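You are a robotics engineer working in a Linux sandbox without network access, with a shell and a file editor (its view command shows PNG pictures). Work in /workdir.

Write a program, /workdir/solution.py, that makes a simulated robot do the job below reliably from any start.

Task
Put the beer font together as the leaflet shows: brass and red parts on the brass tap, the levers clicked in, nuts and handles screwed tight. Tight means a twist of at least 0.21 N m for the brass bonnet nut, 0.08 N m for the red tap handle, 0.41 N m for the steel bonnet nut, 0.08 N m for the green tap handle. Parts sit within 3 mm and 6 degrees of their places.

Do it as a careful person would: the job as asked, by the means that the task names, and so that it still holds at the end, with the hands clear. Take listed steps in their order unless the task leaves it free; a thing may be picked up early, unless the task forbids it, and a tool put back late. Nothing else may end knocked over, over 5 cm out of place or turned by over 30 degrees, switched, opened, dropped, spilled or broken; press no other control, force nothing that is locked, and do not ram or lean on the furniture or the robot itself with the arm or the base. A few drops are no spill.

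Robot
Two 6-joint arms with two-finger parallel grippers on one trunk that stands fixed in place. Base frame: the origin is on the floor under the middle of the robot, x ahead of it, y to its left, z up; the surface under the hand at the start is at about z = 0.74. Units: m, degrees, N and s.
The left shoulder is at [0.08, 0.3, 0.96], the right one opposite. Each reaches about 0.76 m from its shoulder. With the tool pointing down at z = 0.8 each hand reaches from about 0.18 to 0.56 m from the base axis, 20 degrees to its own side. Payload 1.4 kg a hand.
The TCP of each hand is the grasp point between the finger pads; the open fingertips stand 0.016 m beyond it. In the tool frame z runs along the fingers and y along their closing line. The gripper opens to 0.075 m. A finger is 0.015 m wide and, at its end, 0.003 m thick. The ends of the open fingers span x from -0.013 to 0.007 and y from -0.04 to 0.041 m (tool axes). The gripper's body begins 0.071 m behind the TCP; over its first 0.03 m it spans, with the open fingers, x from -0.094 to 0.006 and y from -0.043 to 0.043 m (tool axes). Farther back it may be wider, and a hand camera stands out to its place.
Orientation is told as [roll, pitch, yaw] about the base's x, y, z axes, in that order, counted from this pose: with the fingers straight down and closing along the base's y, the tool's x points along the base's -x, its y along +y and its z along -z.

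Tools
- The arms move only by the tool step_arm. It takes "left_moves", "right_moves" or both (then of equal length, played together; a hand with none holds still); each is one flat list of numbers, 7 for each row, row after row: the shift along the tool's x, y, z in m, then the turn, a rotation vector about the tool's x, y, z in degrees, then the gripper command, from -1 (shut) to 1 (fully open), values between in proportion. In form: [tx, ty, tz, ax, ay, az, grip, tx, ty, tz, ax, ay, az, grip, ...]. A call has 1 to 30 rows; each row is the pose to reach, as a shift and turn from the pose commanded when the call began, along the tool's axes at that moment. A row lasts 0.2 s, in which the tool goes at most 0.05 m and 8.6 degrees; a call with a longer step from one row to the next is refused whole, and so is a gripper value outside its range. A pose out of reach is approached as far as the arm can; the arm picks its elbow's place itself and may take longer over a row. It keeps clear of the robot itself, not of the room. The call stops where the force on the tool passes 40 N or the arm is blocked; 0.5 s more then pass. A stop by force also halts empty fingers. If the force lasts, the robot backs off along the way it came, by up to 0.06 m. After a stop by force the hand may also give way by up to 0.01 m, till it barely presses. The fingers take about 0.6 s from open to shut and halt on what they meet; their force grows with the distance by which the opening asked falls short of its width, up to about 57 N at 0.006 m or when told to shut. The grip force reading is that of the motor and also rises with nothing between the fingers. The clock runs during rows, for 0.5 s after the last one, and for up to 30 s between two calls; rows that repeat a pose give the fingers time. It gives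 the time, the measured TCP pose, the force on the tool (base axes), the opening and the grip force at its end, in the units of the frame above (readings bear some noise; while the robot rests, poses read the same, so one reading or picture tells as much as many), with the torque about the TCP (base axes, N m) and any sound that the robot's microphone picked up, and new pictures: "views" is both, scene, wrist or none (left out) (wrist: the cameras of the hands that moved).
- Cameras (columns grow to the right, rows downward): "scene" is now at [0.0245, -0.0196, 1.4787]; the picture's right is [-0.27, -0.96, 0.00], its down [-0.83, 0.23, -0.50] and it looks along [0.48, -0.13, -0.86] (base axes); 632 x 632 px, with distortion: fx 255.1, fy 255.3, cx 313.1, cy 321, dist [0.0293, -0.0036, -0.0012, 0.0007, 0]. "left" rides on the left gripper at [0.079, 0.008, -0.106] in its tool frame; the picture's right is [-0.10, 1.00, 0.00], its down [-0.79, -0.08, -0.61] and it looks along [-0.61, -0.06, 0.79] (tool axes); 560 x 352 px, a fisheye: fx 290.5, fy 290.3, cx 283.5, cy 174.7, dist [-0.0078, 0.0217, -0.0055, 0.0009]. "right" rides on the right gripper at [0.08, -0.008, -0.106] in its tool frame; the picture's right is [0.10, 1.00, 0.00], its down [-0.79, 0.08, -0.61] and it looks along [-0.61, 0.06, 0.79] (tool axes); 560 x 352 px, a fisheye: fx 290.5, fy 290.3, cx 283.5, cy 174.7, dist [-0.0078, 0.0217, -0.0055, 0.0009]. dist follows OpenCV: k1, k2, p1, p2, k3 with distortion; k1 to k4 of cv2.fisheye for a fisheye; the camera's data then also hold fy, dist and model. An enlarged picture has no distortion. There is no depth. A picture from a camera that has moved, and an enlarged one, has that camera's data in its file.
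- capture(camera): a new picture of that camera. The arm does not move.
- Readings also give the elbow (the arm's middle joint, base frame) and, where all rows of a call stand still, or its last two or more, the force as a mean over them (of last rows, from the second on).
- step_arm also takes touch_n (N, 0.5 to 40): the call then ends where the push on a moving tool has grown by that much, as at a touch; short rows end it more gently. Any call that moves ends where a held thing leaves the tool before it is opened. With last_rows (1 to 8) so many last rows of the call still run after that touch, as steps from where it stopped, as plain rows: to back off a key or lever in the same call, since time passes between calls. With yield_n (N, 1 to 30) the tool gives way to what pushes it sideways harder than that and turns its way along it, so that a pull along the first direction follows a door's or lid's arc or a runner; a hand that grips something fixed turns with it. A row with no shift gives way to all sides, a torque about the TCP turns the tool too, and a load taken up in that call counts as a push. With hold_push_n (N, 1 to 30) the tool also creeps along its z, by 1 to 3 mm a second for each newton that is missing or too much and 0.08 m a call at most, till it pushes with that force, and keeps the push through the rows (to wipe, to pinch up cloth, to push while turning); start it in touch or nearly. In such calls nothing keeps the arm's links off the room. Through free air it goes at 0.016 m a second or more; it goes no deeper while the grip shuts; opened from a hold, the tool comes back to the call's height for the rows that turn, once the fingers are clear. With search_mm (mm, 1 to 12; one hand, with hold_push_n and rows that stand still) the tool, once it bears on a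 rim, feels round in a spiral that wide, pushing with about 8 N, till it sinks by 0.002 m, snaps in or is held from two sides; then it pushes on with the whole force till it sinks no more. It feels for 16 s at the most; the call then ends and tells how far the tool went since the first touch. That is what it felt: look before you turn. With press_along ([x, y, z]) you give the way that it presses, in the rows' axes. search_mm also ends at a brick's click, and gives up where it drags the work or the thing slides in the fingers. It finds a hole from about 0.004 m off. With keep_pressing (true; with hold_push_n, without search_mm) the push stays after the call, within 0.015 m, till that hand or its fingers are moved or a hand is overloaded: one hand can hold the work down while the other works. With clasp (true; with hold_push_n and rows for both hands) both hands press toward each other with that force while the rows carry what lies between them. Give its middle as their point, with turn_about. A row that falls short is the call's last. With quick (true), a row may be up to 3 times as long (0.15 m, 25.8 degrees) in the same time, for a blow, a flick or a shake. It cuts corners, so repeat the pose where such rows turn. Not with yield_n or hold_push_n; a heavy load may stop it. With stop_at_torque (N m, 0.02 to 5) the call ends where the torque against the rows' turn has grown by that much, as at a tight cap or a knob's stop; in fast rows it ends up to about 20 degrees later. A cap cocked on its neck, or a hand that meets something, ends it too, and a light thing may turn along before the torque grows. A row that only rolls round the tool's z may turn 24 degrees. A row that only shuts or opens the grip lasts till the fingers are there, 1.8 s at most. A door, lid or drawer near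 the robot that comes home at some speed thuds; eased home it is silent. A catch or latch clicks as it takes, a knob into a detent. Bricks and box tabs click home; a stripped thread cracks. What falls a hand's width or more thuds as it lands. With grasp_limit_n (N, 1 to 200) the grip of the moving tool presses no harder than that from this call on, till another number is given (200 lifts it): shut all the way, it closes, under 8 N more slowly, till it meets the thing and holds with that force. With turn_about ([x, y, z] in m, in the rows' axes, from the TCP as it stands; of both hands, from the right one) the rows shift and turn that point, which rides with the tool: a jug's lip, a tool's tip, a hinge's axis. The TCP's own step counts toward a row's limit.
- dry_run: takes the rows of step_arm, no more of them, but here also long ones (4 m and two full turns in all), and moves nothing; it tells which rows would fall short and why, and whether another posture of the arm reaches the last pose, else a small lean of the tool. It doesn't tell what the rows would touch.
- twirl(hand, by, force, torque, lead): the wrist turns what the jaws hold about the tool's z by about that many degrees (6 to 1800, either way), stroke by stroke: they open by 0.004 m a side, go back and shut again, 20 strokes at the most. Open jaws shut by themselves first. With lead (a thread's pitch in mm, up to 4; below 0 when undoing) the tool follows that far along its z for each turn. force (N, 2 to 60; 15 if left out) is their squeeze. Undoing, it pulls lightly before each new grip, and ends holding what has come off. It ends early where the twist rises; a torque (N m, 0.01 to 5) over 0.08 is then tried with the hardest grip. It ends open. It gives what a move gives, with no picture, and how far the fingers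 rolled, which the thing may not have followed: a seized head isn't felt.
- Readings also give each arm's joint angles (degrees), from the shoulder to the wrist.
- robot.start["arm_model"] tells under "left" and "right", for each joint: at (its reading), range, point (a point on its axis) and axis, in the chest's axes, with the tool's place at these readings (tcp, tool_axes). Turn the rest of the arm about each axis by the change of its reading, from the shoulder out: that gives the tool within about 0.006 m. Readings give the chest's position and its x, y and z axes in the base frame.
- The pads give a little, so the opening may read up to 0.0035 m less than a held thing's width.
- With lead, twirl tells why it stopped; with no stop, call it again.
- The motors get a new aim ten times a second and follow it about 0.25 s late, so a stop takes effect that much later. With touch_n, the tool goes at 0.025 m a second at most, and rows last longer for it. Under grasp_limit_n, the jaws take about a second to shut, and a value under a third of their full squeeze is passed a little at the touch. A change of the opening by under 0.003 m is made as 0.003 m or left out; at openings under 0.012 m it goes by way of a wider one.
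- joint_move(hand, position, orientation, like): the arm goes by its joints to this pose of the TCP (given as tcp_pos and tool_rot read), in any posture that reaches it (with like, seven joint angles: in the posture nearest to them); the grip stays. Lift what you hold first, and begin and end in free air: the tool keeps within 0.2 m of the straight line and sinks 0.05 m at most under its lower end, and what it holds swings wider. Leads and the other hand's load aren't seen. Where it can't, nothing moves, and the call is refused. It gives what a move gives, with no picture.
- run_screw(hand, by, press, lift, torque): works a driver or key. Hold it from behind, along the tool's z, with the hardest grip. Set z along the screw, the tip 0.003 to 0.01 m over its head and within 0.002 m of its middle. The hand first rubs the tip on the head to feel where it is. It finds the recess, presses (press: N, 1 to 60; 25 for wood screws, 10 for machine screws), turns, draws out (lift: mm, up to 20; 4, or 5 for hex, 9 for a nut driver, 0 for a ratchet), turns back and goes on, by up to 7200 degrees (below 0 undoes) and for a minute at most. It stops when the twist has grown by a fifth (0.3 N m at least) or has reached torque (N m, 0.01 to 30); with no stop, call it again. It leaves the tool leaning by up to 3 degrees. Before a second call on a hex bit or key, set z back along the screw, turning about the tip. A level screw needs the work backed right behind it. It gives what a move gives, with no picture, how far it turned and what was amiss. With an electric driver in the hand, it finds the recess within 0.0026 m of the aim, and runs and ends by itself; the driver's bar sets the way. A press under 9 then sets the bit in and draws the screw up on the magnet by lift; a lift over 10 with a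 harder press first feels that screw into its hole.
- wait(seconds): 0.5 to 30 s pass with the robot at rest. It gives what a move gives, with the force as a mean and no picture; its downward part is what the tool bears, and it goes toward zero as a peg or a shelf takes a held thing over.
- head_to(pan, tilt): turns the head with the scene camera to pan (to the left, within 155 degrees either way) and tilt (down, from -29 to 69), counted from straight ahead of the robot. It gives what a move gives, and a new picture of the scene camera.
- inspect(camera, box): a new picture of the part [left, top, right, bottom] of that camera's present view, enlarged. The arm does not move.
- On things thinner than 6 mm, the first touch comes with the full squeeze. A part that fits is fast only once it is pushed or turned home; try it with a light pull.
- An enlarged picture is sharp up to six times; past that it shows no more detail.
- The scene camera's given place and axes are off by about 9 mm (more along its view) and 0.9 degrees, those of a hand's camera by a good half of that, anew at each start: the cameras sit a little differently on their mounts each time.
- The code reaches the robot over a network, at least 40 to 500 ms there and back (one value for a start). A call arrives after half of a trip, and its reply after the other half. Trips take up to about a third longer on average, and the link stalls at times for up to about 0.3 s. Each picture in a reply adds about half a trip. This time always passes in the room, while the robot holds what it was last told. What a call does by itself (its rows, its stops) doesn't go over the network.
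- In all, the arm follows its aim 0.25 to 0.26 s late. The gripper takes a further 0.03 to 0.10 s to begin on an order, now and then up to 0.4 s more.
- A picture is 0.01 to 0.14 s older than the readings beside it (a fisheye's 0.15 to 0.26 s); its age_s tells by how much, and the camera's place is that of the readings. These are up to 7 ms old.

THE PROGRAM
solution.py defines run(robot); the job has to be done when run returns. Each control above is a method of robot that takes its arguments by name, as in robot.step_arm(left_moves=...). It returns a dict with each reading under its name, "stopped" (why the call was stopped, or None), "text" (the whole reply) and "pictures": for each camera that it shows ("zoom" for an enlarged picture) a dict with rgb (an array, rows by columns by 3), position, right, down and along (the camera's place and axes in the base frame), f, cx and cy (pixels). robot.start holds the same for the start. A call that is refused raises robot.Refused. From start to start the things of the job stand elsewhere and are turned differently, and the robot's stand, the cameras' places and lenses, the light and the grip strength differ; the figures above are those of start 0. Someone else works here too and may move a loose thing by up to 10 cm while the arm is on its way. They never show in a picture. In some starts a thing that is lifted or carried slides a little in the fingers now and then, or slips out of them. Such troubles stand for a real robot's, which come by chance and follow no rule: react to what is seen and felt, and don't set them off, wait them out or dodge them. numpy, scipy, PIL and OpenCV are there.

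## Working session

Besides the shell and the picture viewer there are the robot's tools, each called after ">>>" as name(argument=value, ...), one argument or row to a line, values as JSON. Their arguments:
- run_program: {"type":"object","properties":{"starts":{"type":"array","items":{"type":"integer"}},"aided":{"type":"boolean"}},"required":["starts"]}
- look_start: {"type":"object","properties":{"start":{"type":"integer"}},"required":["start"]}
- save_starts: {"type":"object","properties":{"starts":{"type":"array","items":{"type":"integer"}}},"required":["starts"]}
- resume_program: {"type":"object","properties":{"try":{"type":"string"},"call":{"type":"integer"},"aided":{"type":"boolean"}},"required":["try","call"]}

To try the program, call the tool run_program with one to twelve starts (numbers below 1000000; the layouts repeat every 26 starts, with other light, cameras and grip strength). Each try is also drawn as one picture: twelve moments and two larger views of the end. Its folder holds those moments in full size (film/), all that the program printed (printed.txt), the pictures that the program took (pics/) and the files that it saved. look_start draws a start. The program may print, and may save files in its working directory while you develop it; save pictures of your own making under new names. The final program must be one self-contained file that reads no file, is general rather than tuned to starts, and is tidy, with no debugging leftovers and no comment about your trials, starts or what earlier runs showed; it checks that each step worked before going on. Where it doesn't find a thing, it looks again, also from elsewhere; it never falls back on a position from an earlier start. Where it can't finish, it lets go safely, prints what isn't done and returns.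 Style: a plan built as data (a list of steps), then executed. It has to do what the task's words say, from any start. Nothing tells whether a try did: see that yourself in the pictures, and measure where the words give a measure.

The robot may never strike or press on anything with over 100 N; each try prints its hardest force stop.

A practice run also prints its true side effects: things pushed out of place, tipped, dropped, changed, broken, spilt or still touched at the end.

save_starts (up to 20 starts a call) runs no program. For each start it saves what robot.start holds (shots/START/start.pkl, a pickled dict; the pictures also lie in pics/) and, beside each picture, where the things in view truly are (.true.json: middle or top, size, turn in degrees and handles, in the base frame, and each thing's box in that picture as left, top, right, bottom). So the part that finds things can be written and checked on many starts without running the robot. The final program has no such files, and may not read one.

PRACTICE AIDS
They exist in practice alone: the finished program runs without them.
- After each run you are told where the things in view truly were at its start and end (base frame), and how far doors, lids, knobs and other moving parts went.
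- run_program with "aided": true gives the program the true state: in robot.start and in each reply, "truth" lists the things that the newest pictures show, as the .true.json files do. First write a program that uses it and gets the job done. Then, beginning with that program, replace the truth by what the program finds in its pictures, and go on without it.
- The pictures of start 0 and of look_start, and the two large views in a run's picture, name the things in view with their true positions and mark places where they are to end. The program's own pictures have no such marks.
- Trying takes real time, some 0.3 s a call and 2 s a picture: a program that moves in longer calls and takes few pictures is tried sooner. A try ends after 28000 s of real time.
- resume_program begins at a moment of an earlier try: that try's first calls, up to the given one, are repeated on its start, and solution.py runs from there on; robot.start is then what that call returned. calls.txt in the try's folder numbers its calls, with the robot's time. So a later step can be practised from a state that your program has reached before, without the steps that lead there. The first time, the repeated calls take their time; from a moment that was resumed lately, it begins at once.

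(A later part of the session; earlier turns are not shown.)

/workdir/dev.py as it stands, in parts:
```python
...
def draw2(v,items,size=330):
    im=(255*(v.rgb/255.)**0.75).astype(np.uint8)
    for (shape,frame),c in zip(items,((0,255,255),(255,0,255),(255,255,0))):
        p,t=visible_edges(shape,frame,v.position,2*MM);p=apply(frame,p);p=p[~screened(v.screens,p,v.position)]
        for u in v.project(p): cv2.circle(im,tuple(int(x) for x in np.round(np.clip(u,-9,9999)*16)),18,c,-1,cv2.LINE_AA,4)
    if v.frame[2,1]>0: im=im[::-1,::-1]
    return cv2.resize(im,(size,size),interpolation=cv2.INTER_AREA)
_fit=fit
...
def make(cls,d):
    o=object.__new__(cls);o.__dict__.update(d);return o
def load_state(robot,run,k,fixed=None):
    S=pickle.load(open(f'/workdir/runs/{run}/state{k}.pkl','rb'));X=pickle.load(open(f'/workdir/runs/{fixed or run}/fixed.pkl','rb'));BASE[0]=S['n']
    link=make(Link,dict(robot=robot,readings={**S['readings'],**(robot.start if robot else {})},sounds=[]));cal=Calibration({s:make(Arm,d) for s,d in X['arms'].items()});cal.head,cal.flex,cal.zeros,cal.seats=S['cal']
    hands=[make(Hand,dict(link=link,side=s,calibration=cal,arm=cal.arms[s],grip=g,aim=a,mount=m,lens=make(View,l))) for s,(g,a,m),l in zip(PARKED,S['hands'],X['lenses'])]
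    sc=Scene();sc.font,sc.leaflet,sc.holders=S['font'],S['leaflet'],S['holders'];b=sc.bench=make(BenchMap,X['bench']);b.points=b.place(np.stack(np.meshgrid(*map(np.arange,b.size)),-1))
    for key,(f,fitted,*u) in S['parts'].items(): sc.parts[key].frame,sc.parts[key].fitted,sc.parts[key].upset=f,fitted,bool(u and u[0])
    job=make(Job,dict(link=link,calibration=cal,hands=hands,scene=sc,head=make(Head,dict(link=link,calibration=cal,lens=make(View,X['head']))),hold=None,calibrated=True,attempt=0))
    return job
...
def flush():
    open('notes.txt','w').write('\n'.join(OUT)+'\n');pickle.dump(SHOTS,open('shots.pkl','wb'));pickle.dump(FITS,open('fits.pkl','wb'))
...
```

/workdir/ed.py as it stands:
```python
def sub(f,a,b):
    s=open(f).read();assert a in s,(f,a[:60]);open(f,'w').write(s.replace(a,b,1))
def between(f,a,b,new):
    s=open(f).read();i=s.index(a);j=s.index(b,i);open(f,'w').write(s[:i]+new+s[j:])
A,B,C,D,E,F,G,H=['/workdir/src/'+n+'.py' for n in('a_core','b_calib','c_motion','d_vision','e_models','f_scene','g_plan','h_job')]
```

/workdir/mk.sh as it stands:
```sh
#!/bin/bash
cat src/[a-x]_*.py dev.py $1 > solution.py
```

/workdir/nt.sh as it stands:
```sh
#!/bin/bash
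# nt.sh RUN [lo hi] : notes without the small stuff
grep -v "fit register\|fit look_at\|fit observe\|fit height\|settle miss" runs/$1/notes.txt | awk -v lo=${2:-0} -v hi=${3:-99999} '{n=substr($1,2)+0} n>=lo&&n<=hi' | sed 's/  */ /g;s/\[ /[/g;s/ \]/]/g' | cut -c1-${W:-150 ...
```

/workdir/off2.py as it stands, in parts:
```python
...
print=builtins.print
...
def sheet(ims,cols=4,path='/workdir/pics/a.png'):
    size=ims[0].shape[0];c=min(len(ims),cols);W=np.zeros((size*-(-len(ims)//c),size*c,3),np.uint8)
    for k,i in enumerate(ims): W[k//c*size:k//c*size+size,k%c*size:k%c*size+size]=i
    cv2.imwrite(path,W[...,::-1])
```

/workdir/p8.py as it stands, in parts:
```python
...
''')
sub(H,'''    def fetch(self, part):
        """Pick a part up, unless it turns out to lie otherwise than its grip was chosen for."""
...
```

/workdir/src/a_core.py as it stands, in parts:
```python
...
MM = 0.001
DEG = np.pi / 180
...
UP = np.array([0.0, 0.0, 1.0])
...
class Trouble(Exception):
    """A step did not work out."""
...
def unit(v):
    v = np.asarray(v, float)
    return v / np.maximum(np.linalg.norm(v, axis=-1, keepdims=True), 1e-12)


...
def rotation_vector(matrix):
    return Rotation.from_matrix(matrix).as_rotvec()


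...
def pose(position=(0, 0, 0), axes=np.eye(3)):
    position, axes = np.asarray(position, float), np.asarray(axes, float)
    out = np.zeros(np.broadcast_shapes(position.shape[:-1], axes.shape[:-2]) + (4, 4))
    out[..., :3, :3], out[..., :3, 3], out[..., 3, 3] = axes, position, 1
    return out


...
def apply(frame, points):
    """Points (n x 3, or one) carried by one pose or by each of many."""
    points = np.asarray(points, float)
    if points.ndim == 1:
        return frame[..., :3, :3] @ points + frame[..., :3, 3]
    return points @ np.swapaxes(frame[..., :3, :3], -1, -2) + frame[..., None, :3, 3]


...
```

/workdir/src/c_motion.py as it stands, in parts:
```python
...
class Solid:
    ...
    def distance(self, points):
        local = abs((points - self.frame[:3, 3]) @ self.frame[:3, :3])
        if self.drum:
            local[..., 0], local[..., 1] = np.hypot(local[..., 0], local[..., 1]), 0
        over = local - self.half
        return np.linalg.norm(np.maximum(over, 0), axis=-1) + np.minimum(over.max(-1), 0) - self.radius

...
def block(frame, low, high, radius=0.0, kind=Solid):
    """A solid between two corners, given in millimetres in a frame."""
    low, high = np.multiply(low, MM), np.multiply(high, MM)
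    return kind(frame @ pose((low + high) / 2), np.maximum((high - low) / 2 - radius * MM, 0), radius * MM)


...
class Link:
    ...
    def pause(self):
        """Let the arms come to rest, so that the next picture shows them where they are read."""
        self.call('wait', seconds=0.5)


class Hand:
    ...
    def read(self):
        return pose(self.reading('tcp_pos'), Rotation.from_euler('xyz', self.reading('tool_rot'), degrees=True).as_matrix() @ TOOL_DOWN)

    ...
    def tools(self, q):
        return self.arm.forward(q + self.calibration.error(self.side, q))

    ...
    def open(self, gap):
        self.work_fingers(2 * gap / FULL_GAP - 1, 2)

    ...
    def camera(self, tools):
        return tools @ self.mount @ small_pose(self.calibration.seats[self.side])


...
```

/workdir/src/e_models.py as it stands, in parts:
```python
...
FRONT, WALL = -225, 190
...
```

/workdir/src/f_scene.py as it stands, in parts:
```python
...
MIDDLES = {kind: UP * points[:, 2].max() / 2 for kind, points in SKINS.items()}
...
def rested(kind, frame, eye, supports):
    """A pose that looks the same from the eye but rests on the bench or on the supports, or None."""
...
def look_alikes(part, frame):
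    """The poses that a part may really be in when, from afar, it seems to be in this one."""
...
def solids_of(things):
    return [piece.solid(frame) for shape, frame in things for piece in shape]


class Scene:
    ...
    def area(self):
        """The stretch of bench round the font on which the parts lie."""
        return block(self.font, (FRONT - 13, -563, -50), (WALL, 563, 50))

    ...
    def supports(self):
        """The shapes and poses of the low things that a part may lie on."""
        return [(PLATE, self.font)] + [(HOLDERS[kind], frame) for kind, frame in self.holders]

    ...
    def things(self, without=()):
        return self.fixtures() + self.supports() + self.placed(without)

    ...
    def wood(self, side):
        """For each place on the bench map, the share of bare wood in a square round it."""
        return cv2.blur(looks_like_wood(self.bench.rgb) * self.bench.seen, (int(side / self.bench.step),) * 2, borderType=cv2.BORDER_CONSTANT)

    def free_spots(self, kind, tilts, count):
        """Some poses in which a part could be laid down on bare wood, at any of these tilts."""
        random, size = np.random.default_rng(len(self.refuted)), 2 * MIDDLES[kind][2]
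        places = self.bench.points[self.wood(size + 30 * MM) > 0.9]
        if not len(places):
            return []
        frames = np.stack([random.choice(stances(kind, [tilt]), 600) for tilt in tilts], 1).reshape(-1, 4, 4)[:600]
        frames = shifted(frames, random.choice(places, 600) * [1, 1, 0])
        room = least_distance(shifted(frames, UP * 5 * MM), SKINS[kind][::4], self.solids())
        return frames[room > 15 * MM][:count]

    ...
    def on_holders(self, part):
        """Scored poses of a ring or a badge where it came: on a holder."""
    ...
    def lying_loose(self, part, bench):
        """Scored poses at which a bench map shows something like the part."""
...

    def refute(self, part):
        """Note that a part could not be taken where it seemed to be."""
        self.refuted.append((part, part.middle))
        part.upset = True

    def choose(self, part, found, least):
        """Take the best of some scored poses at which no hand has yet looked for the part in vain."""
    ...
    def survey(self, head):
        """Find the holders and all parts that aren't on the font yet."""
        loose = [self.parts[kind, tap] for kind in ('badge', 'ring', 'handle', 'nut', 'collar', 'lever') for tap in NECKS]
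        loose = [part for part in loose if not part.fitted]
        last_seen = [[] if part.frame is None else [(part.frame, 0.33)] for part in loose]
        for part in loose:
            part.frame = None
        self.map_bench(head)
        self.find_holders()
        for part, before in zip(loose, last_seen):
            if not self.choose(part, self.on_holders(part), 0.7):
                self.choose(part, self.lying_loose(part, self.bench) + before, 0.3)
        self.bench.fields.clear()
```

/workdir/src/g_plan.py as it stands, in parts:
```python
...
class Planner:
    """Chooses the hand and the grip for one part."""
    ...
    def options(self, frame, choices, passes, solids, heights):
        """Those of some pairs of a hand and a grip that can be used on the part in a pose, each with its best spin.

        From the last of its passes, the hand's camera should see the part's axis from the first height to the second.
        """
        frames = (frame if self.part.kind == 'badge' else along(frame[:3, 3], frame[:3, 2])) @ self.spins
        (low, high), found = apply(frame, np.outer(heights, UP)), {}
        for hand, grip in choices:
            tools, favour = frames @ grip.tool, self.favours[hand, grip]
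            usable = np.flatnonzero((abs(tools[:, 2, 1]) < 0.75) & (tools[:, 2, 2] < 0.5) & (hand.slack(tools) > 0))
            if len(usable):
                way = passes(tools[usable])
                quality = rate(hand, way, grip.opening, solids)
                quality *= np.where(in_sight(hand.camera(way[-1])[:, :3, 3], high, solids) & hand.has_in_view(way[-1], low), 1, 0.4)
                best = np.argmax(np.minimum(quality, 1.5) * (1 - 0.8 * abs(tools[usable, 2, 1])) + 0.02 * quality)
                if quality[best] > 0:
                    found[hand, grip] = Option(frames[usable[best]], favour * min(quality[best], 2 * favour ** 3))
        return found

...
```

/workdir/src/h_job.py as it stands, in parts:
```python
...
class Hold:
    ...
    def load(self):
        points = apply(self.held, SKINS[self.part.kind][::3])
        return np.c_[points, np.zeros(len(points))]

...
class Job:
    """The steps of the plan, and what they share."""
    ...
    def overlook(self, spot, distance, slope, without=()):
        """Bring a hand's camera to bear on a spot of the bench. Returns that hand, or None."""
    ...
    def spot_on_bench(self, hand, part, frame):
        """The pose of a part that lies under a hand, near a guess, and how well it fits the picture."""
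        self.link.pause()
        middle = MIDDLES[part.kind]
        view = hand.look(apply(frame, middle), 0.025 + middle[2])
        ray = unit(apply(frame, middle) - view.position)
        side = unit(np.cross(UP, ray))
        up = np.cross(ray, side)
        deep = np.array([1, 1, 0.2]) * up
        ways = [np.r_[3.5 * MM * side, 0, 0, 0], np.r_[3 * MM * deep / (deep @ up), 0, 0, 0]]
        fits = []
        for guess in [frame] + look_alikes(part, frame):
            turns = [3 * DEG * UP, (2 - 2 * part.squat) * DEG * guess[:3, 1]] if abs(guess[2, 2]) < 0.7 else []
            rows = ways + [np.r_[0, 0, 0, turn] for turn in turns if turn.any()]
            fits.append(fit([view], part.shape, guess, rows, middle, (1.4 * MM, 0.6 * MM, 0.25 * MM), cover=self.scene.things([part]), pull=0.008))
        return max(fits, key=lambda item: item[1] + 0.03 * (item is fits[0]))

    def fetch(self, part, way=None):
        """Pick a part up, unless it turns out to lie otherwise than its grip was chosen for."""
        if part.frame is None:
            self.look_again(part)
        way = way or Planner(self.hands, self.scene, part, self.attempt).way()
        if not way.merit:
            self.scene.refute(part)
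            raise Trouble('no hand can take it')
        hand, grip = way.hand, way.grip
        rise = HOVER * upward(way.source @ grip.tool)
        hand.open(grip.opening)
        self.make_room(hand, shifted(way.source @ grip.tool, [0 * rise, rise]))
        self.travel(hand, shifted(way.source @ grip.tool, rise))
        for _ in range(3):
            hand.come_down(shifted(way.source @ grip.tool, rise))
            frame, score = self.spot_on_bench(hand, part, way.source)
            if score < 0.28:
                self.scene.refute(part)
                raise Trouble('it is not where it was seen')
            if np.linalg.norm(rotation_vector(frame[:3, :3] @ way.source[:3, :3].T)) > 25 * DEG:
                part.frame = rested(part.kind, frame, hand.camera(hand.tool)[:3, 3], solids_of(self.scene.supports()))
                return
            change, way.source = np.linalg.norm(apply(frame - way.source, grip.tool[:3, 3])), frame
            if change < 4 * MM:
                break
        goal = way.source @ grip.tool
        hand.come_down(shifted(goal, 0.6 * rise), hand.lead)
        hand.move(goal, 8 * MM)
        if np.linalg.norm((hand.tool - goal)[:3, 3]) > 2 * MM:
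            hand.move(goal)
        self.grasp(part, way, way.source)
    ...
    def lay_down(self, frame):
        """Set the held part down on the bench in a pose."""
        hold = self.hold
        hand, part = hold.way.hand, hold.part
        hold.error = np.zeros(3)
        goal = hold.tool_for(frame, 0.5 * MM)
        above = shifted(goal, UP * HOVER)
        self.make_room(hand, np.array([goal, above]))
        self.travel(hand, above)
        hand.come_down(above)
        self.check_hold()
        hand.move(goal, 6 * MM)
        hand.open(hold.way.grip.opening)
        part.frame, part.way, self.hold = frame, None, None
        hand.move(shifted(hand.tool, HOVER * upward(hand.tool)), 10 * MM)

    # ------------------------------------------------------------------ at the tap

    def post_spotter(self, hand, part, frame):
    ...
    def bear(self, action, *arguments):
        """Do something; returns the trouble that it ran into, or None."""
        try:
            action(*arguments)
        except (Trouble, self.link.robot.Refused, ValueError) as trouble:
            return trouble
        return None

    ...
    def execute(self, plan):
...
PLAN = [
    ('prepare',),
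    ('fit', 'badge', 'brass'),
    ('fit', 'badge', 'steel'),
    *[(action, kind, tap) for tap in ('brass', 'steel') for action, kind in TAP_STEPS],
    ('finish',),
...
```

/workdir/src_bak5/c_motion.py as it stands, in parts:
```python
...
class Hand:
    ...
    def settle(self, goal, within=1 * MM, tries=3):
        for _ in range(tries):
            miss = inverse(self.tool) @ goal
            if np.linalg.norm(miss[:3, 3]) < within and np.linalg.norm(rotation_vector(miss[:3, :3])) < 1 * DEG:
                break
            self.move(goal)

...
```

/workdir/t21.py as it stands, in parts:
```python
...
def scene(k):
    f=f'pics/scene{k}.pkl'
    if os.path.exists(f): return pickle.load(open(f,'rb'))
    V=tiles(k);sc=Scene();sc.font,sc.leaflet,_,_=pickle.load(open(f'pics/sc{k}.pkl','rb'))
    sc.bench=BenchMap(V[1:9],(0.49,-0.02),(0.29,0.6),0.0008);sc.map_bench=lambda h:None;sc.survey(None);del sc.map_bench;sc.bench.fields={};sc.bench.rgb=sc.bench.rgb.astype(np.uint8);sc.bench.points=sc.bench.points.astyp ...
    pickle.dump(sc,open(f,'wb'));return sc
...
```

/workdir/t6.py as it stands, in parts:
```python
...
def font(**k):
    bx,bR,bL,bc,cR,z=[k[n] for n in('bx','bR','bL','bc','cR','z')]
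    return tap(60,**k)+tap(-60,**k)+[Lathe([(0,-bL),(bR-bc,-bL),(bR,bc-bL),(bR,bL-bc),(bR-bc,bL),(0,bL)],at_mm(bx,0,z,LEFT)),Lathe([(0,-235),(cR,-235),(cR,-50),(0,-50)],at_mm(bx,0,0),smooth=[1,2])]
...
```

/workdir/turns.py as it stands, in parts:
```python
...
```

```bash
cd /workdir; W=150 ./nt.sh 041_start4 | grep -v squeeze
```

```text
[235] red badge [0.379, 0.374, 0.743] 90
[235] green badge [0.421, -0.352, 0.743] 90
[235] brass tap's ring [0.384, 0.376, 0.748] 0
[235] steel tap's ring [0.339, -0.33, 0.742] 0
[235] brass nut [0.501, 0.337, 0.749] 180
[235] steel nut [0.307, -0.095, 0.749] 0
[235] brass collar [0.398, 0.409, 0.745] 0
[235] steel collar [0.555, -0.201, 0.745] 0
[236] NOW steel collar [0.555, -0.201, 0.745] -131.0 0 [562.6 -184.3 745.]
[250] way steel collar right REGRASP m 0.42 w 20 at [562.6 -184.3 745.] take head -0 lean 40 side 0 leave head -90 lean 40 side 0
[255] fit spot_on_bench 0.65 d [0.3 -0.9 0.1] r [0. 0. 0.] 0.2s
[266] NOW steel collar [0.289, -0.37, 0.745] 138.0 0 [303. -364.9 745.]
[266] way steel collar right REGRASP m 0.89 w 20 at [303. -364.9 745.] take head -60 lean 60 side 0 leave head -60 lean 31 side 10
[271] fit spot_on_bench 0.68 d [1.3 1. -0.1] r [0. 0. 0.] 0.2s
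[280] !! step_arm heard: thud
[281] !! step_arm heard: thud, thud, thud
[283] NOW steel collar [0.231, -0.236, 0.005] 143.0 0 [239.5 -233.1 745.]
[283] way steel collar right REGRASP m 0.76 w 20 at [239.5 -233.1 745.] take head 80 lean 60 side 0 leave head -72 lean 30 side 0
[288] fit spot_on_bench 0.34 d [-15.6 -0.8 -2.5] r [0. 0. 0.] 0.1s
[289] !! step_arm right hand out of reach, approached as far as the arm can: row 7 (row 7: the arm would meet the robot's body; short by 0.004 m and 1
[289] trouble the arm did not get there: out of reach
[291] NOW steel nut [0.307, -0.095, 0.749] -1.0 0 [310. -88.6 749.]
[306] way steel nut right REGRASP m 0.39 w 31 at [310. -88.6 749.] take head 80 lean 53 side 0 leave head 96 lean 37 side 0
[311] fit spot_on_bench 0.72 d [-0.5 0.9 0.5] r [0. 0. 0.] 0.2s
[322] NOW steel nut [0.465, -0.533, 0.756] 3.0 90 [485.8 -520.9 756.]
[336] way steel nut right REGRASP m 0.91 w 31 at [485.8 -520.9 756.] take head 96 lean 37 side 0 leave head -144 lean 37 side 0
[342] fit spot_on_bench 0.52 d [-0.8 -1.4 0.] r [-0. -0. -1.1] 0.2s
[355] NOW steel nut [0.334, -0.383, 0.755] 124.0 90 [348.6 -376.1 756.]
[369] way steel nut right REGRASP m 0.89 w 31 at [348.6 -376.1 756.] take head -144 lean 37 side 0 leave head 12 lean 37 side 0
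[374] fit spot_on_bench 0.49 d [1.6 -4.8 0.] r [0. -0. 0.1] 0.2s
[377] fit spot_on_bench 0.50 d [0. 0.2 0.] r [-0. -0. -0.1] 0.2s
[390] NOW steel nut [0.265, -0.449, 0.755] -80.0 90 [282.1 -445.1 756.]
[404] way steel nut right REGRASP m 1.01 w 31 at [282.1 -445.1 756.] take head 12 lean 22 side 0 leave head 36 lean 24 side 10
[409] fit spot_on_bench 0.58 d [1.4 -0.9 0.] r [0. -0. -0.1] 0.2s
[420] NOW steel nut [0.316, -0.398, 0.755] -55.0 90 [331.2 -391.9 756.]
[434] way steel nut right REGRASP m 0.56 w 31 at [331.2 -391.9 756.] take head -144 lean 38 side 10 leave head -10 lean 53 side 0
[439] fit spot_on_bench 0.48 d [0.5 -4.1 0.1] r [0. 0. 1.] 0.2s
[442] fit spot_on_bench 0.55 d [0.3 0.4 -0.] r [0. -0. 0.2] 0.2s
[454] NOW steel nut [0.395, -0.467, 0.749] 24.0 180 [413.1 -457.7 749.]
[470] NOW brass collar [0.398, 0.409, 0.745] -16.0 0 [380.8 420.4 745.]
[484] way brass collar left REGRASP m 0.29 w 20 at [380.8 420.4 745.] take head 80 lean 15 side 0 leave head 40 lean 15 side 0
[489] fit spot_on_bench 0.51 d [-0.9 2.1 0.1] r [0. 0. 0.] 0.1s
[504] NOW brass collar [0.295, -0.145, 0.745] -56.0 0 [300. -139.2 745.]
[504] way brass collar right REGRASP m 1.03 w 20 at [300. -139.2 745.] take head 70 lean 53 side 0 leave head -96 lean 38 side 10
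[509] fit spot_on_bench 0.77 d [-0.5 0.8 0.4] r [0. 0. 0.] 0.1s
[521] NOW brass collar [0.259, -0.29, 0.75] 172.0 90 [269.7 -286. 750.5]
[535] way brass collar left REGRASP m 1.01 w 20 at [269.7 -286. 750.5] take head -96 lean 53 side 0 leave head -170 lean 37 side 0
[543] fit spot_on_bench 0.44 d [-2.2 -9.7 5.9] r [-0. 0. 1.] 0.2s
[546] fit spot_on_bench 0.38 d [0. 0.2 -0.1] r [-0. 0. -1.] 0.2s
[560] NOW brass collar [0.358, -0.086, 0.745] 112.0 180 [360.7 -77.4 745.]
[584] NOW brass nut [0.501, 0.337, 0.749] -72.0 180 [486.8 352.6 749.]
[598] way brass nut left REGRASP m 0.83 w 31 at [486.8 352.6 749.] take head 20 lean 10 side -0 leave head -60 lean 10 side 0
[603] fit spot_on_bench 0.53 d [0.9 0.5 0.1] r [0. 0. 0.] 0.2s
[615] NOW brass nut [0.265, 0.078, 0.749] -148.0 180 [260.9 83. 749.]
[615] way brass nut right REGRASP m 0.93 w 31 at [260.9 83. 749.] take head 110 lean 53 side -0 leave head 72 lean 38 side -10
[622] fit spot_on_bench 0.55 d [-1.6 2.9 2.1] r [0. 0. 0.] 0.2s
[631] !! step_arm heard: thud
[632] !! step_arm heard: thud, thud
[634] NOW brass nut [0.522, -0.218, 0.009] 113.0 180 [530.2 -202.8 749.]
[634] way brass nut right REGRASP m 0.23 w 31 at [530.2 -202.8 749.] take head 70 lean 50 side -0 leave head 120 lean 40 side 0
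[639] fit spot_on_bench 0.08 d [-0.8 8.5 4.2] r [0. 0. 0.] 0.2s
[639] trouble it is not where it was seen
[640] END clock 1240.3 cpu 40
```

```bash
cd /workdir; cat > t67.py <<'X'
exec(open('off2.py').read())
note=lambda *a:None
job=load_state(None,'039_start4',99,'038_start4');sc=job.scene;ims=[]
for L in pickle.load(open('runs/041_start4/looks.pkl','rb')):
    if L['truth']['centre'][2]<0.5: continue
    v=make(View,L['view']);p=sc.parts[L['key']];p.upset=True
    for k,f in L['parts'].items(): sc.parts[k].frame=f
    frame=L['frame'];middle=MIDDLES[p.kind]
    ray = unit(apply(frame, middle) - v.position);side = unit(np.cross(UP, ray));up = np.cross(ray, side);deep = np.array([1, 1, 0.2]) * up
    ways = [np.r_[3.5 * MM * side, 0, 0, 0], np.r_[3 * MM * deep / (deep @ up), 0, 0, 0]]
    R=[]
    for g in look_alikes(p,frame):
        rows=ways+([np.r_[0,0,0,3*DEG*UP]] if abs(g[2,2])<0.7 else [])
        R.append(_fit([v],p.shape,g,rows,middle,(1.4*MM,0.6*MM,0.25*MM),cover=sc.things([p]),pull=0.008))
    s=np.array([r[1] for r in R]);k=int(s[1:-1].argmax())+1;o=(k-1+15)%30+1
    print(p,L['truth']['tilt'],L['slope'],'foot %.2f head %.2f side %.2f (opp %.2f)'%(s[0],s[-1],s[k],s[o]),'dot %.2f'%(R[k][0][:3,2]@frame[:3,2]) if L['truth']['tilt']==90 else '', 'WRONG' if abs(np.degrees(np.arccos(np.clip(R[s.argmax()][0][2,2],-1,1)))-L['truth']['tilt'])>20 else '')
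    ims.append(draw2(v,[],165))
sheet(ims,9)
X
python3 t67.py
```

```text
steel collar 0 28 foot 0.65 head 0.46 side 0.27 (opp 0.20)  
steel collar 0 42 foot 0.57 head 0.41 side 0.34 (opp 0.31)  
steel collar 0 60 foot 0.57 head 0.40 side 0.32 (opp 0.20)  
steel nut 0 28 foot 0.68 head 0.51 side 0.20 (opp 0.17)  
steel nut 0 42 foot 0.68 head 0.49 side 0.21 (opp 0.15)  
steel nut 0 60 foot 0.68 head 0.43 side 0.16 (opp 0.16)  
steel nut 90 28 foot 0.14 head 0.15 side 0.58 (opp 0.37) dot 1.00 
steel nut 90 42 foot 0.26 head 0.23 side 0.60 (opp 0.39) dot 1.00 
steel nut 90 60 foot 0.18 head 0.16 side 0.55 (opp 0.38) dot 1.00 
steel nut 90 28 foot 0.26 head 0.23 side 0.58 (opp 0.47) dot 1.00 
steel nut 90 42 foot 0.21 head 0.18 side 0.58 (opp 0.51) dot 1.00 
steel nut 90 60 foot 0.18 head 0.13 side 0.60 (opp 0.50) dot 1.00 
steel nut 90 28 foot 0.14 head 0.10 side 0.74 (opp 0.57) dot 1.00 
steel nut 90 42 foot 0.15 head 0.15 side 0.68 (opp 0.53) dot 1.00 
steel nut 90 60 foot 0.15 head 0.17 side 0.61 (opp 0.36) dot 1.00 
steel nut 90 28 foot 0.21 head 0.19 side 0.66 (opp 0.47) dot 1.00 
steel nut 90 42 foot 0.16 head 0.15 side 0.62 (opp 0.44) dot 1.00 
steel nut 90 60 foot 0.15 head 0.13 side 0.63 (opp 0.46) dot 1.00 
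steel nut 180 28 foot 0.53 head 0.62 side 0.24 (opp 0.23)  
steel nut 180 42 foot 0.46 head 0.55 side 0.21 (opp 0.16)  
steel nut 180 60 foot 0.43 head 0.54 side 0.23 (opp 0.18)  
brass collar 0 28 foot 0.68 head 0.44 side 0.31 (opp 0.21)  
brass collar 0 42 foot 0.70 head 0.42 side 0.27 (opp 0.20)  
brass collar 0 60 foot 0.58 head 0.37 side 0.26 (opp 0.18)  
brass collar 90 28 foot 0.21 head 0.29 side 0.56 (opp 0.43) dot 1.00 
brass collar 90 42 foot 0.23 head 0.22 side 0.54 (opp 0.37) dot 1.00 
brass collar 90 60 foot 0.17 head 0.23 side 0.56 (opp 0.36) dot 1.00 
brass collar 180 28 foot 0.37 head 0.57 side 0.40 (opp 0.30)  
brass collar 180 42 foot 0.45 head 0.57 side 0.41 (opp 0.26)  
brass collar 180 60 foot 0.41 head 0.69 side 0.31 (opp 0.24)  
brass nut 180 28 foot 0.53 head 0.66 side 0.26 (opp 0.25)  
brass nut 180 42 foot 0.52 head 0.63 side 0.26 (opp 0.21)  
brass nut 180 60 foot 0.49 head 0.62 side 0.22 (opp 0.19)  
```

View /workdir/pics/a.png

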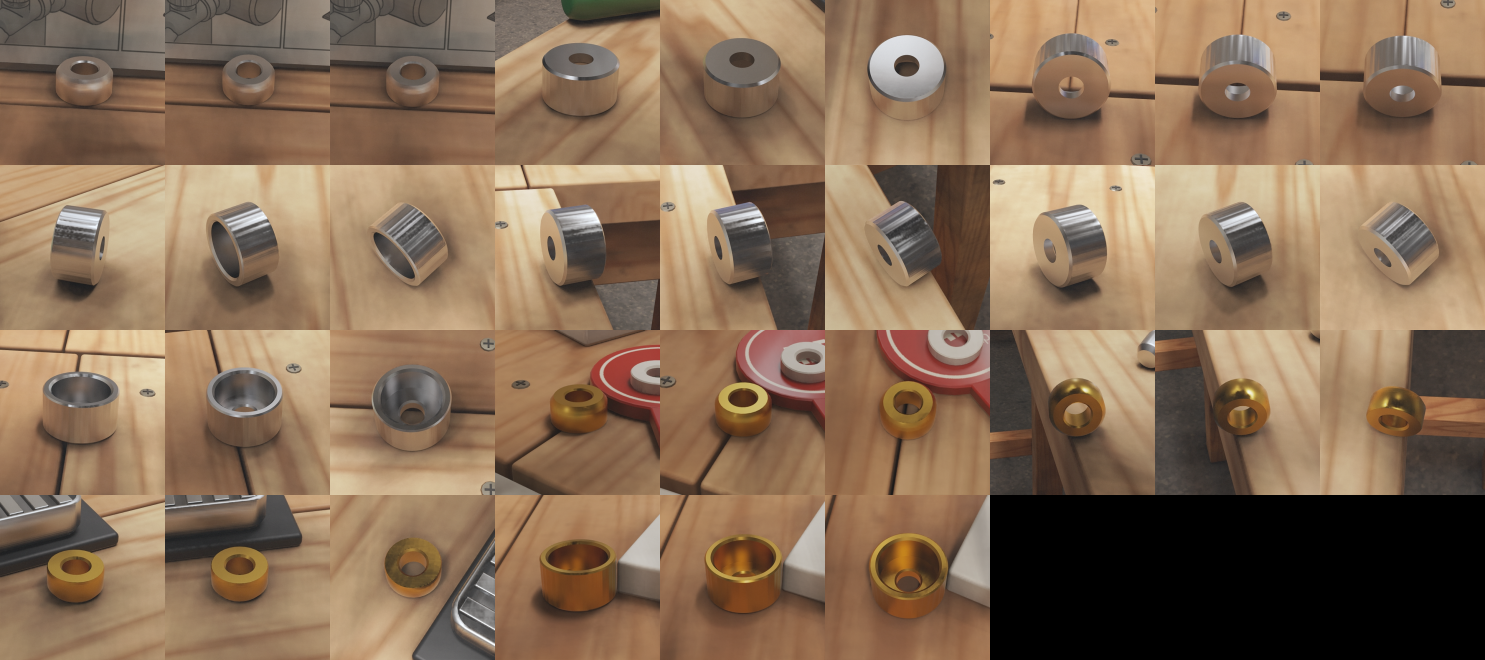

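```bash
cd /workdir; cat > p10.py <<'X'
exec(open('ed.py').read())
sub(F,'''        places = self.bench.points[self.wood(size + 30 * MM) > 0.9]
''','''        places = self.bench.points[self.wood(size + 30 * MM) > 0.9]
        places = places[self.area().distance(places * [1, 1, 0] + self.font[2, 3] * UP) < -min(140 * MM - 2 * size, 65 * MM)]
''')
sub(F,"return block(self.font, (FRONT - 13, -563, -50), (WALL, 563, 50))","return block(self.font, (FRONT - 13, -563, -100), (WALL, 563, 100))")
sub(F,"        places = places[self.area().distance(places * [1, 1, 0] + self.font[2, 3] * UP) < -min(140 * MM - 2 * size, 65 * MM)]\n","        places = places[self.area().distance(places) < -(75 if 90 in tilts else 45) * MM]\n")
sub(F,'''    def refute(self, part):''','''    def settle(self, part, frame, eye):
        """Take a part to rest where it looks like this pose from an eye."""
        part.frame = rested(part.kind, frame, eye, solids_of(self.supports()))
        if part.frame is None:
            raise Trouble('it does not seem to rest on anything')

    def refute(self, part):''')
sub(F,'''        for part, before in zip(loose, last_seen):
            if not self.choose(part, self.on_holders(part), 0.7):
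                self.choose(part, self.lying_loose(part, self.bench) + before, 0.3)
''','''        for part, before in zip(loose, last_seen):
            held = self.on_holders(part)
            if part.upset or not self.choose(part, held, 0.7):
                self.choose(part, self.lying_loose(part, self.bench) + before + [(frame, 0.42 * score) for frame, score in held], 0.3)
''')
sub(G,"usable = np.flatnonzero((abs(tools[:, 2, 1]) < 0.75) &","usable = np.flatnonzero((abs(tools[:, 2, 1]) < (0.1 if self.part.squat else 0.75)) &")
sub(H,'''        """The pose of a part that lies under a hand, near a guess, and how well it fits the picture."""''','''        """The pose of a part that lies under a hand, near a guess."""''')
sub(H,'''        return max(fits, key=lambda item: item[1] + 0.03 * (item is fits[0]))

''','''        found, score = max(fits, key=lambda item: item[1] + 0.03 * (item is fits[0]))
        if score < 0.3:
            self.scene.refute(part)
            raise Trouble('it is not where it was seen')
        return found

    def look_closely(self, part):
        """See from near by which way up a part lies."""
        hand = self.overlook(part.middle, 0.2, 45 * DEG, [part])
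        if hand is not None:
            self.scene.settle(part, self.spot_on_bench(hand, part, part.frame), hand.camera(hand.tool)[:3, 3])

''')
sub(H,'''    def fetch(self, part, way=None):''','''    def fetch(self, part):''')
sub(H,'''        way = way or Planner(''','''        if part.upset and part.squat:
            self.look_closely(part)
        way = Planner(''')
between(H,"            frame, score = self.spot_on_bench(hand, part, way.source)","            change, way.source","""            frame = self.spot_on_bench(hand, part, way.source)
            if np.linalg.norm(rotation_vector(frame[:3, :3] @ way.source[:3, :3].T)) > 25 * DEG:
                self.scene.settle(part, frame, hand.camera(hand.tool)[:3, 3])
                return
""")
sub(H,'''        """Set the held part down on the bench in a pose."""''','''        """Set the held part down on the bench in a pose, and let it come to rest between the fingers."""''')
sub(H,'''        hand.open(hold.way.grip.opening)
        part.frame, part.way, self.hold = frame, None, None
''','''        part.frame, part.way, self.hold = frame, None, None
        hand.open(hold.way.grip.width + 4 * MM)
        self.link.pause()
        hand.open(hold.way.grip.opening)
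''')
sub(H,"        except (Trouble, self.link.robot.Refused, ValueError) as trouble:","        except Exception as trouble:")
X
python3 p10.py; cat >> dev.py <<'X'
def _bear(self,action,*a):
    try: action(*a)
    except Exception as e:
        if not isinstance(e,Trouble):
            import traceback;note('EXC',traceback.format_exc()[-500:])
        return e
Job.bear=_bear
X
grep -n "area" src/*.py | cut -c1-160
cat > e15.py <<'X'
def main(robot):
    job=load_state(robot,'039_start4',99,'038_start4');sc=job.scene
    for p in sc.parts.values(): p.upset=p.frame is None
    sc.survey(job.head);flush()
    job.execute(PLAN[1:])
X
./mk.sh e15.py
```

```text
src/b_calib.py:16:    def __init__(self, views, middle, half, step, area=None):
src/b_calib.py:28:        if area is not None:
src/b_calib.py:29:            blocked |= area.distance(coarse) > 0
src/d_vision.py:219:    area = cv2.fillConvexPoly(np.zeros((height, width), np.uint8), hull - [left, top], 1)
src/d_vision.py:221:        area = cv2.dilate(area, np.ones((2 * band + 1,) * 2, np.uint8)) - area
src/d_vision.py:222:    return float((tint(view.rgb[top:top + height, left:left + width], colour) * area).sum() / max(area.sum(), 1))
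src/f_scene.py:128:    def area(self):
src/f_scene.py:178:        places = places[self.area().distance(places) < -(75 if 90 in tilts else 45) * MM]
src/f_scene.py:188:        self.bench = BenchMap(tiles, apply(self.font, [-0.025, 0, 0]), (0.235, 0.58), step, self.area())
src/h_job.py:156:            if scene.choose(part, scene.lying_loose(part, BenchMap(views, spot, (0.21, 0.21), 0.8 * MM, scene.area())), 0.25):
```

>>> resume_program(
  try="039_start4",
  call=234,
  aided=true,
)

```text
start 4: the program ran to its end; ended at 2561 s after 1018 calls; force stops 0; side effects: none; picture: runs/042_start4/film.png
truly, at the start (base frame, m): white bearing ring middle [0.332, 0.292, 0.767], turned 94.0 degrees; brass collar middle [0.319, 0.408, 0.745], turned -15.0 degrees; red beer badge middle [0.432, 0.254, 0.797], turned -108.0 degrees; white bearing ring middle [0.364, -0.231, 0.767], turned 94.0 degrees; steel collar middle [0.533, -0.268, 0.745], turned -128.0 degrees; green beer badge middle [0.446, -0.258, 0.797], turned -87.0 degrees; brass tap lever middle [0.369, 0.119, 0.749], turned 158.0 degrees; brass bonnet nut middle [0.525, 0.306, 0.749], turned 77.0 degrees; red tap handle middle [0.302, 0.145, 0.752], turned 86.0 degrees; steel tap lever middle [0.326, -0.223, 0.755], turned 149.0 degrees; steel bonnet nut middle [0.302, -0.088, 0.749], turned -1.0 degrees; green tap handle middle [0.286, 0.006, 0.752], turned 143.0 degrees; red badge holder middle [0.442, 0.283, 0.755], turned -108.0 degrees; brass parts holder middle [0.333, 0.287, 0.757], turned -86.0 degrees; steel parts holder middle [0.365, -0.236, 0.757], turned -86.0 degrees; green badge holder middle [0.445, -0.228, 0.755], turned -87.0 degrees
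truly, at the end (base frame, m): white bearing ring middle [0.478, -0.052, 0.978], turned -39.0 degrees; brass collar middle [0.478, 0.072, 0.991], turned 15.0 degrees; red beer badge middle [0.562, 0.072, 1.017], turned -90.0 degrees; steel collar middle [0.478, -0.052, 0.991], turned -149.0 degrees; green beer badge middle [0.562, -0.052, 1.017], turned 89.0 degrees; brass tap lever middle [0.478, 0.072, 0.985], turned 173.0 degrees; brass bonnet nut middle [0.478, 0.072, 0.977], turned -156.0 degrees; red tap handle middle [0.478, 0.072, 1.044], turned 132.0 degrees; steel bonnet nut middle [0.478, -0.052, 0.977], turned -66.0 degrees; green tap handle middle [0.478, -0.052, 1.044], turned -108.0 degrees; brush strip middle [0.294, -0.612, 0.826], turned -90.0 degrees; brush strip middle [0.294, -0.664, 0.826], turned -90.0 degrees; brush strip middle [0.294, -0.716, 0.826], turned -90.0 degrees; folded teal t-shirt middle [0.207, 0.701, 0.79], turned -90.0 degrees; folded teal t-shirt middle [0.206, 0.696, 0.77], turned -89.0 degrees; brush strip middle [0.294, -0.768, 0.826], turned -90.0 degrees
[253] PRINT fit the red badge: the fingers did not close on it
[452] PRINT fit the brass tap's ring: the arm did not get there: out of reach
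[838] PRINT fit the steel lever: it is not where it was seen
[1070] PRINT fit the steel collar: it is not where it was seen
[1252] PRINT The beer font is put together.
```

```bash
cd /workdir; W=150 ./nt.sh 042_start4 | grep "PRINT\|way\|EXC\|survey\|END\|on tap\|!!" | grep -v "torque grew"; python3 turns.py 042_start4
```

```text
[244] survey font [476.3 23.2 740.7] 4 bbad [-16 10 0] sbad [14 11 -1] blev [-5 13 -3] slev [9 7 -2] brin [13 8 0] srin [32 107 25] bnut [-13 15 -1] s
[244] way red badge left tap m 0.54 w 61 at [362.6 384.4 743.] take head -25 lean 10 side 0 leave head 2 lean 81 side -20
[253] PRINT fit the red badge: the fingers did not close on it
[266] survey font [476.3 23.2 740.7] 4 bbad [-16 12 -1] sbad [13 11 -1] blev [-5 12 -3] slev [8 7 -1] brin [13 8 0] srin [32 107 25] bnut [-13 15 -1] 
[266] way red badge left tap m 0.35 w 61 at [384.8 378.5 742.2] take head -25 lean 10 side 0 leave head 2 lean 81 side 20
[304] on tap -17.4 (-17.5) score 0.61 true [0.562, 0.072, 1.017] yaw -90.0 tilt 0
[304] way green badge right REGRASP m 0.11 w 61 at [434.5 -340.8 742.2] take head -135 lean 33 side -0 leave head -12 lean 33 side -0
[321] way green badge right tap m 0.67 w 61 at [335.9 -373.8 743.] take head -60 lean 20 side 0 leave head 2 lean 70 side 0
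[367] on tap -17.2 (-17.5) score 0.66 true [0.562, -0.052, 1.017] yaw 89.0 tilt 0
[367] way brass lever left tap m 0.64 w 8 at [364. 130.5 746.4] take head -122 lean 17 side 0 leave head -60 lean 76 side 0
[373] way brass lever right REGRASP m 0.54 w 14 at [361.3 125. 746.5] take head 58 lean 40 side 0 leave head -72 lean 38 side 0
[398] way brass lever right tap m 1.16 w 8 at [351.9 -395.4 746.4] take head -72 lean 4 side 0 leave head 10 lean 90 side 0
[436] !! step_arm heard: snap
[441] on tap -17.9 (-18.0) score 0.51 true [0.478, 0.072, 0.985] yaw 173.0 tilt 0
[441] way brass tap's ring right tap m 0.04 w 21 at [352. -322.4 741.6] take head -20 lean 47 side 0 leave head 40 lean 47 side 0
[451] !! step_arm right hand out of reach, approached as far as the arm can: row 4 (row 4: the arm would meet the robot's body; short by 0.009 m and 0
[452] PRINT fit the brass tap's ring: the arm did not get there: out of reach
[489] on tap 0.0 (0.0) score 0.58 true [0.478, 0.072, 0.978] yaw 157.0 tilt 0
[496] way brass nut left REGRASP m 0.16 w 31 at [487.1 350.6 748.5] take head 20 lean 10 side -0 leave head -110 lean 10 side 0
[522] way brass nut right REGRASP m 0.28 w 31 at [327.2 106.9 748.4] take head 40 lean 53 side -0 leave head 108 lean 37 side 0
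[553] way brass nut right tap m 0.88 w 31 at [396.9 -433.1 754.8] take head -72 lean 0 side 0 leave head -0 lean 90 side 0
[590] on tap -3.9 (-4.0) score 0.50 true [0.478, 0.072, 0.981] yaw -136.0 tilt 0
[663] on tap -8.0 (-8.0) score 0.60 true [0.478, 0.072, 0.977] yaw -156.0 tilt 0
[670] way brass collar left tap m 0.92 w 20 at [364.8 418. 744.4] take head -70 lean 32 side 0 leave head -30 lean 32 side 0
[710] on tap 10.1 (10.0) score 0.49 true [0.478, 0.072, 0.991] yaw 15.0 tilt 0
[710] way red handle right tap m 0.86 w 20 at [296.3 152.1 751.2] take head -7 lean 15 side 10 leave head -0 lean 76 side 0
[747] on tap 27.1 (27.0) score 0.57 true [0.478, 0.072, 1.05] yaw 131.0 tilt 0
[831] on tap 21.0 (20.5) score 0.58 true [0.478, 0.072, 1.044] yaw 132.0 tilt 0
[831] way steel lever left REGRASP m 0.59 w 14 at [333.1 -216.3 753.7] take head -142 lean 21 side 19 leave head -48 lean 32 side -0
[838] PRINT fit the steel lever: it is not where it was seen
[852] survey font [476.3 23.2 740.7] 4 slev [8 6 -1] srin [-2 203 -236] snut [3 6 -1] scol [-272 9 5] shan [-2 5 -1]
[852] way steel lever left REGRASP m 0.61 w 14 at [298.8 -182.1 745.6] take head -140 lean 15 side 10 leave head 84 lean 10 side 0
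[859] way steel lever left tap m 0.59 w 8 at [290.1 -190.9 746.1] take head 39 lean 11 side -10 leave head -10 lean 90 side 0
[893] !! step_arm heard: snap
[898] on tap -18.0 (-18.0) score 0.48 true [0.478, -0.052, 0.985] yaw 126.0 tilt 0
[898] way steel tap's ring left tap m 0.05 w 21 at [476.5 274.5 741.7] take head -40 lean 47 side 0 leave head -20 lean 47 side 0
[950] on tap -0.1 (0.0) score 0.48 true [0.478, -0.052, 0.978] yaw -38.0 tilt 0
[958] way steel nut right tap m 1.13 w 31 at [312.6 -88.3 748.3] take head 50 lean 40 side 0 leave head -0 lean 40 side 0
[995] on tap -3.6 (-4.0) score 0.50 true [0.478, -0.052, 0.981] yaw -47.0 tilt 0
[1063] on tap -8.2 (-8.0) score 0.56 true [0.478, -0.052, 0.977] yaw -66.0 tilt 0
[1070] PRINT fit the steel collar: it is not where it was seen
[1081] survey font [476.3 23.2 740.7] 4 scol [8 17 -1] shan [-1 6 -1]
[1086] way steel collar right tap m 0.26 w 20 at [565.7 -183.7 744.] take head 10 lean 47 side 0 leave head -10 lean 47 side 0
[1119] on tap 10.2 (10.0) score 0.43 true [0.478, -0.052, 0.991] yaw -149.0 tilt 0
[1119] way green handle left tap m 1.17 w 20 at [284.7 11.8 751.1] take head -125 lean 2 side 0 leave head -20 lean 90 side 0
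[1168] on tap 26.9 (27.0) score 0.60 true [0.478, -0.052, 1.05] yaw -109.0 tilt 0
[1249] on tap 21.1 (20.5) score 0.59 true [0.478, -0.052, 1.044] yaw -108.0 tilt 0
[1252] PRINT The beer font is put together.
[1252] END clock 2561.0 cpu 479
042_start4 red badge tilt 0; green badge tilt 0; brass nut +20 (0.45); red handle -1 (0.28); steel nut +19 (0.73); green handle -1 (0.45)
```

```bash
cd /workdir; W=170 ./nt.sh 042_start4 244 290 | cut -c1-170; grep "settle miss" runs/042_start4/notes.txt | head -4; W=170 ./nt.sh 042_start4 441 456; python3 - <<'X'
import pickle
L=pickle.load(open('runs/042_start4/log.pkl','rb'));B=234
for n in (250,251,252,253,273,274,275,449,450,451):
    d=L[n-B-1];s='left' if n<300 else 'right'
    print(n,d['call'],d.get(s+'_tcp_pos'),d.get(s+'_tool_rot'),d.get(s+'_contact_force'),d.get(s+'_finger_gap'),d.get(s+'_joint angles') if n>400 else '')
print(L[451-B-1]['text'][-330:])
X
```

```text
[244] survey font [476.3 23.2 740.7] 4 bbad [-16 10 0] sbad [14 11 -1] blev [-5 13 -3] slev [9 7 -2] brin [13 8 0] srin [32 107 25] bnut [-13 15 -1] snut [3 6 -1] bcol [-
[244] STEP 1 fit the red badge clock 351.9 cpu 77
[244] way red badge left tap m 0.54 w 61 at [362.6 384.4 743.] take head -25 lean 10 side 0 leave head 2 lean 81 side -20
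[249] fit spot_on_bench 0.75 d [0.3 0.5 -0.] r [0.7 0.7 -0.3] 0.3s
[253] squeeze 30 gap 0.0 F [3. -0.1 19.6] head -27 lean 15 side 2
[253] PRINT fit the red badge: the fingers did not close on it
[266] survey font [476.3 23.2 740.7] 4 bbad [-16 12 -1] sbad [13 11 -1] blev [-5 12 -3] slev [8 7 -1] brin [13 8 0] srin [32 107 25] bnut [-13 15 -1] snut [3 6 -1] bcol [
[266] STEP 1 fit the red badge clock 404.7 cpu 154
[266] way red badge left tap m 0.35 w 61 at [384.8 378.5 742.2] take head -25 lean 10 side 0 leave head 2 lean 81 side 20
[271] fit spot_on_bench 0.72 d [0.4 -0.4 0.] r [0.1 1.1 0.5] 0.3s
[275] squeeze 30 gap 60.5 F [1.1 -0.7 8.2] head -25 lean 11 side -0
[280] spotter head 80 lean 64 side 0
[283] seen [-1.8 -3. 16.6] tilt [-0.8 -0.1] err [-1.2 -3.7 0.1] F [-0.3 0.1 0.1] gap 60.5 true [0.559, 0.069, 1.05] yaw -91.0 tilt 1
[287] seen [1. 0.4 3.2] tilt [-0.3 0.4] err [-1.7 -3.9 0.2] F [-0.5 -0.3 1.4] gap 60.5 true [0.563, 0.073, 1.037] yaw -90.0 tilt 1
[247]     settle miss [-1.   0.5  1.1] lead [ 0.   0.2 -0.1 -0.2 -0.2 -0.2]
[250]     settle miss [0.2 0.5 0.1] lead [ 0.1  0.2 -0.1 -0.2 -0.3 -0. ]
[269]     settle miss [-1.3 -0.1  1.6] lead [-0.1  0.3 -0.3 -0.1 -0.3 -0.4]
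[272]     settle miss [-0.   0.6 -0.7] lead [-0.   0.3 -0.3  0.  -0.3 -0.4]
[441] on tap -17.9 (-18.0) score 0.51 true [0.478, 0.072, 0.985] yaw 173.0 tilt 0
[441] STEP 4 fit the brass tap's ring clock 752.5 cpu 205
[441] way brass tap's ring right tap m 0.04 w 21 at [352. -322.4 741.6] take head -20 lean 47 side 0 leave head 40 lean 47 side 0
[446] fit spot_on_bench 0.71 d [1. -0.5 0.5] r [0. 0. 0.] 0.2s
[450] squeeze 25 gap 20.9 F [2.3 0.4 5.2] head -20 lean 47 side -0
[451] !! step_arm right hand out of reach, approached as far as the arm can: row 4 (row 4: the arm would meet the robot's body; short by 0.009 m and 0.0 degrees)
[452] PRINT fit the brass tap's ring: the arm did not get there: out of reach
[452] STEP 4 fit the brass tap's ring clock 780.1 cpu 212
250 step_arm [0.3882, 0.3678, 0.7743] [2.7, 9.6, -29.9] [0.7, -0.4, 0.3] 0.0746 
251 step_arm [0.3889, 0.3687, 0.7611] [3.4, 10.0, -30.1] [2.2, -5.6, 16.7] 0.0741 
252 step_arm [0.3861, 0.3688, 0.7583] [3.6, 10.9, -29.9] [3.5, -8.4, 28.0] 0.0741 
253 step_arm [0.379, 0.3779, 0.7588] [4.4, 13.7, -30.4] [3.0, -0.1, 19.6] 0.0 
273 step_arm [0.414, 0.3668, 0.7554] [1.9, 8.9, -29.1] [-0.9, -0.8, 5.4] 0.0715 
274 step_arm [0.4137, 0.3672, 0.7548] [2.1, 9.1, -29.1] [0.2, -2.0, 8.0] 0.0715 
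275 step_arm [0.4136, 0.3674, 0.7546] [2.1, 9.4, -29.2] [1.1, -0.7, 8.2] 0.0605 
449 step_arm [0.3479, -0.3269, 0.7571] [7.7, -47.3, -30.1] [-0.1, 0.3, 10.3] 0.0317 [-0.2, 22.7, 0.0, 165.9, -54.6, 104.3, 20.5]
450 step_arm [0.3304, -0.3276, 0.7455] [4.2, -43.3, -27.5] [2.3, 0.4, 5.2] 0.0209 [-0.2, 22.8, 0.0, 166.1, -50.4, 104.4, 20.1]
451 step_arm [0.3127, -0.3255, 0.753] [1.8, -38.8, -25.3] [-0.2, -0.2, -0.9] 0.0209 [-0.1, 14.7, 0.0, 166.2, -37.6, 103.9, 20.0]
hand out of reach, approached as far as the arm can: row 4 (row 4: the arm would meet the robot's body; short by 0.009 m and 0.0 degrees)
right joints allow a turn about the tool's z of: [80.0, 0.0]
chest position: [-0.0001, -0.0, 0.9599]
chest axes: [[1.0, 0.0, 0.0], [0.0, 1.0, 0.0], [0.0, 0.0, 1.0]]
head pan, tilt: [0.0, 60.0]
```

View /workdir/runs/042_start4/film.png

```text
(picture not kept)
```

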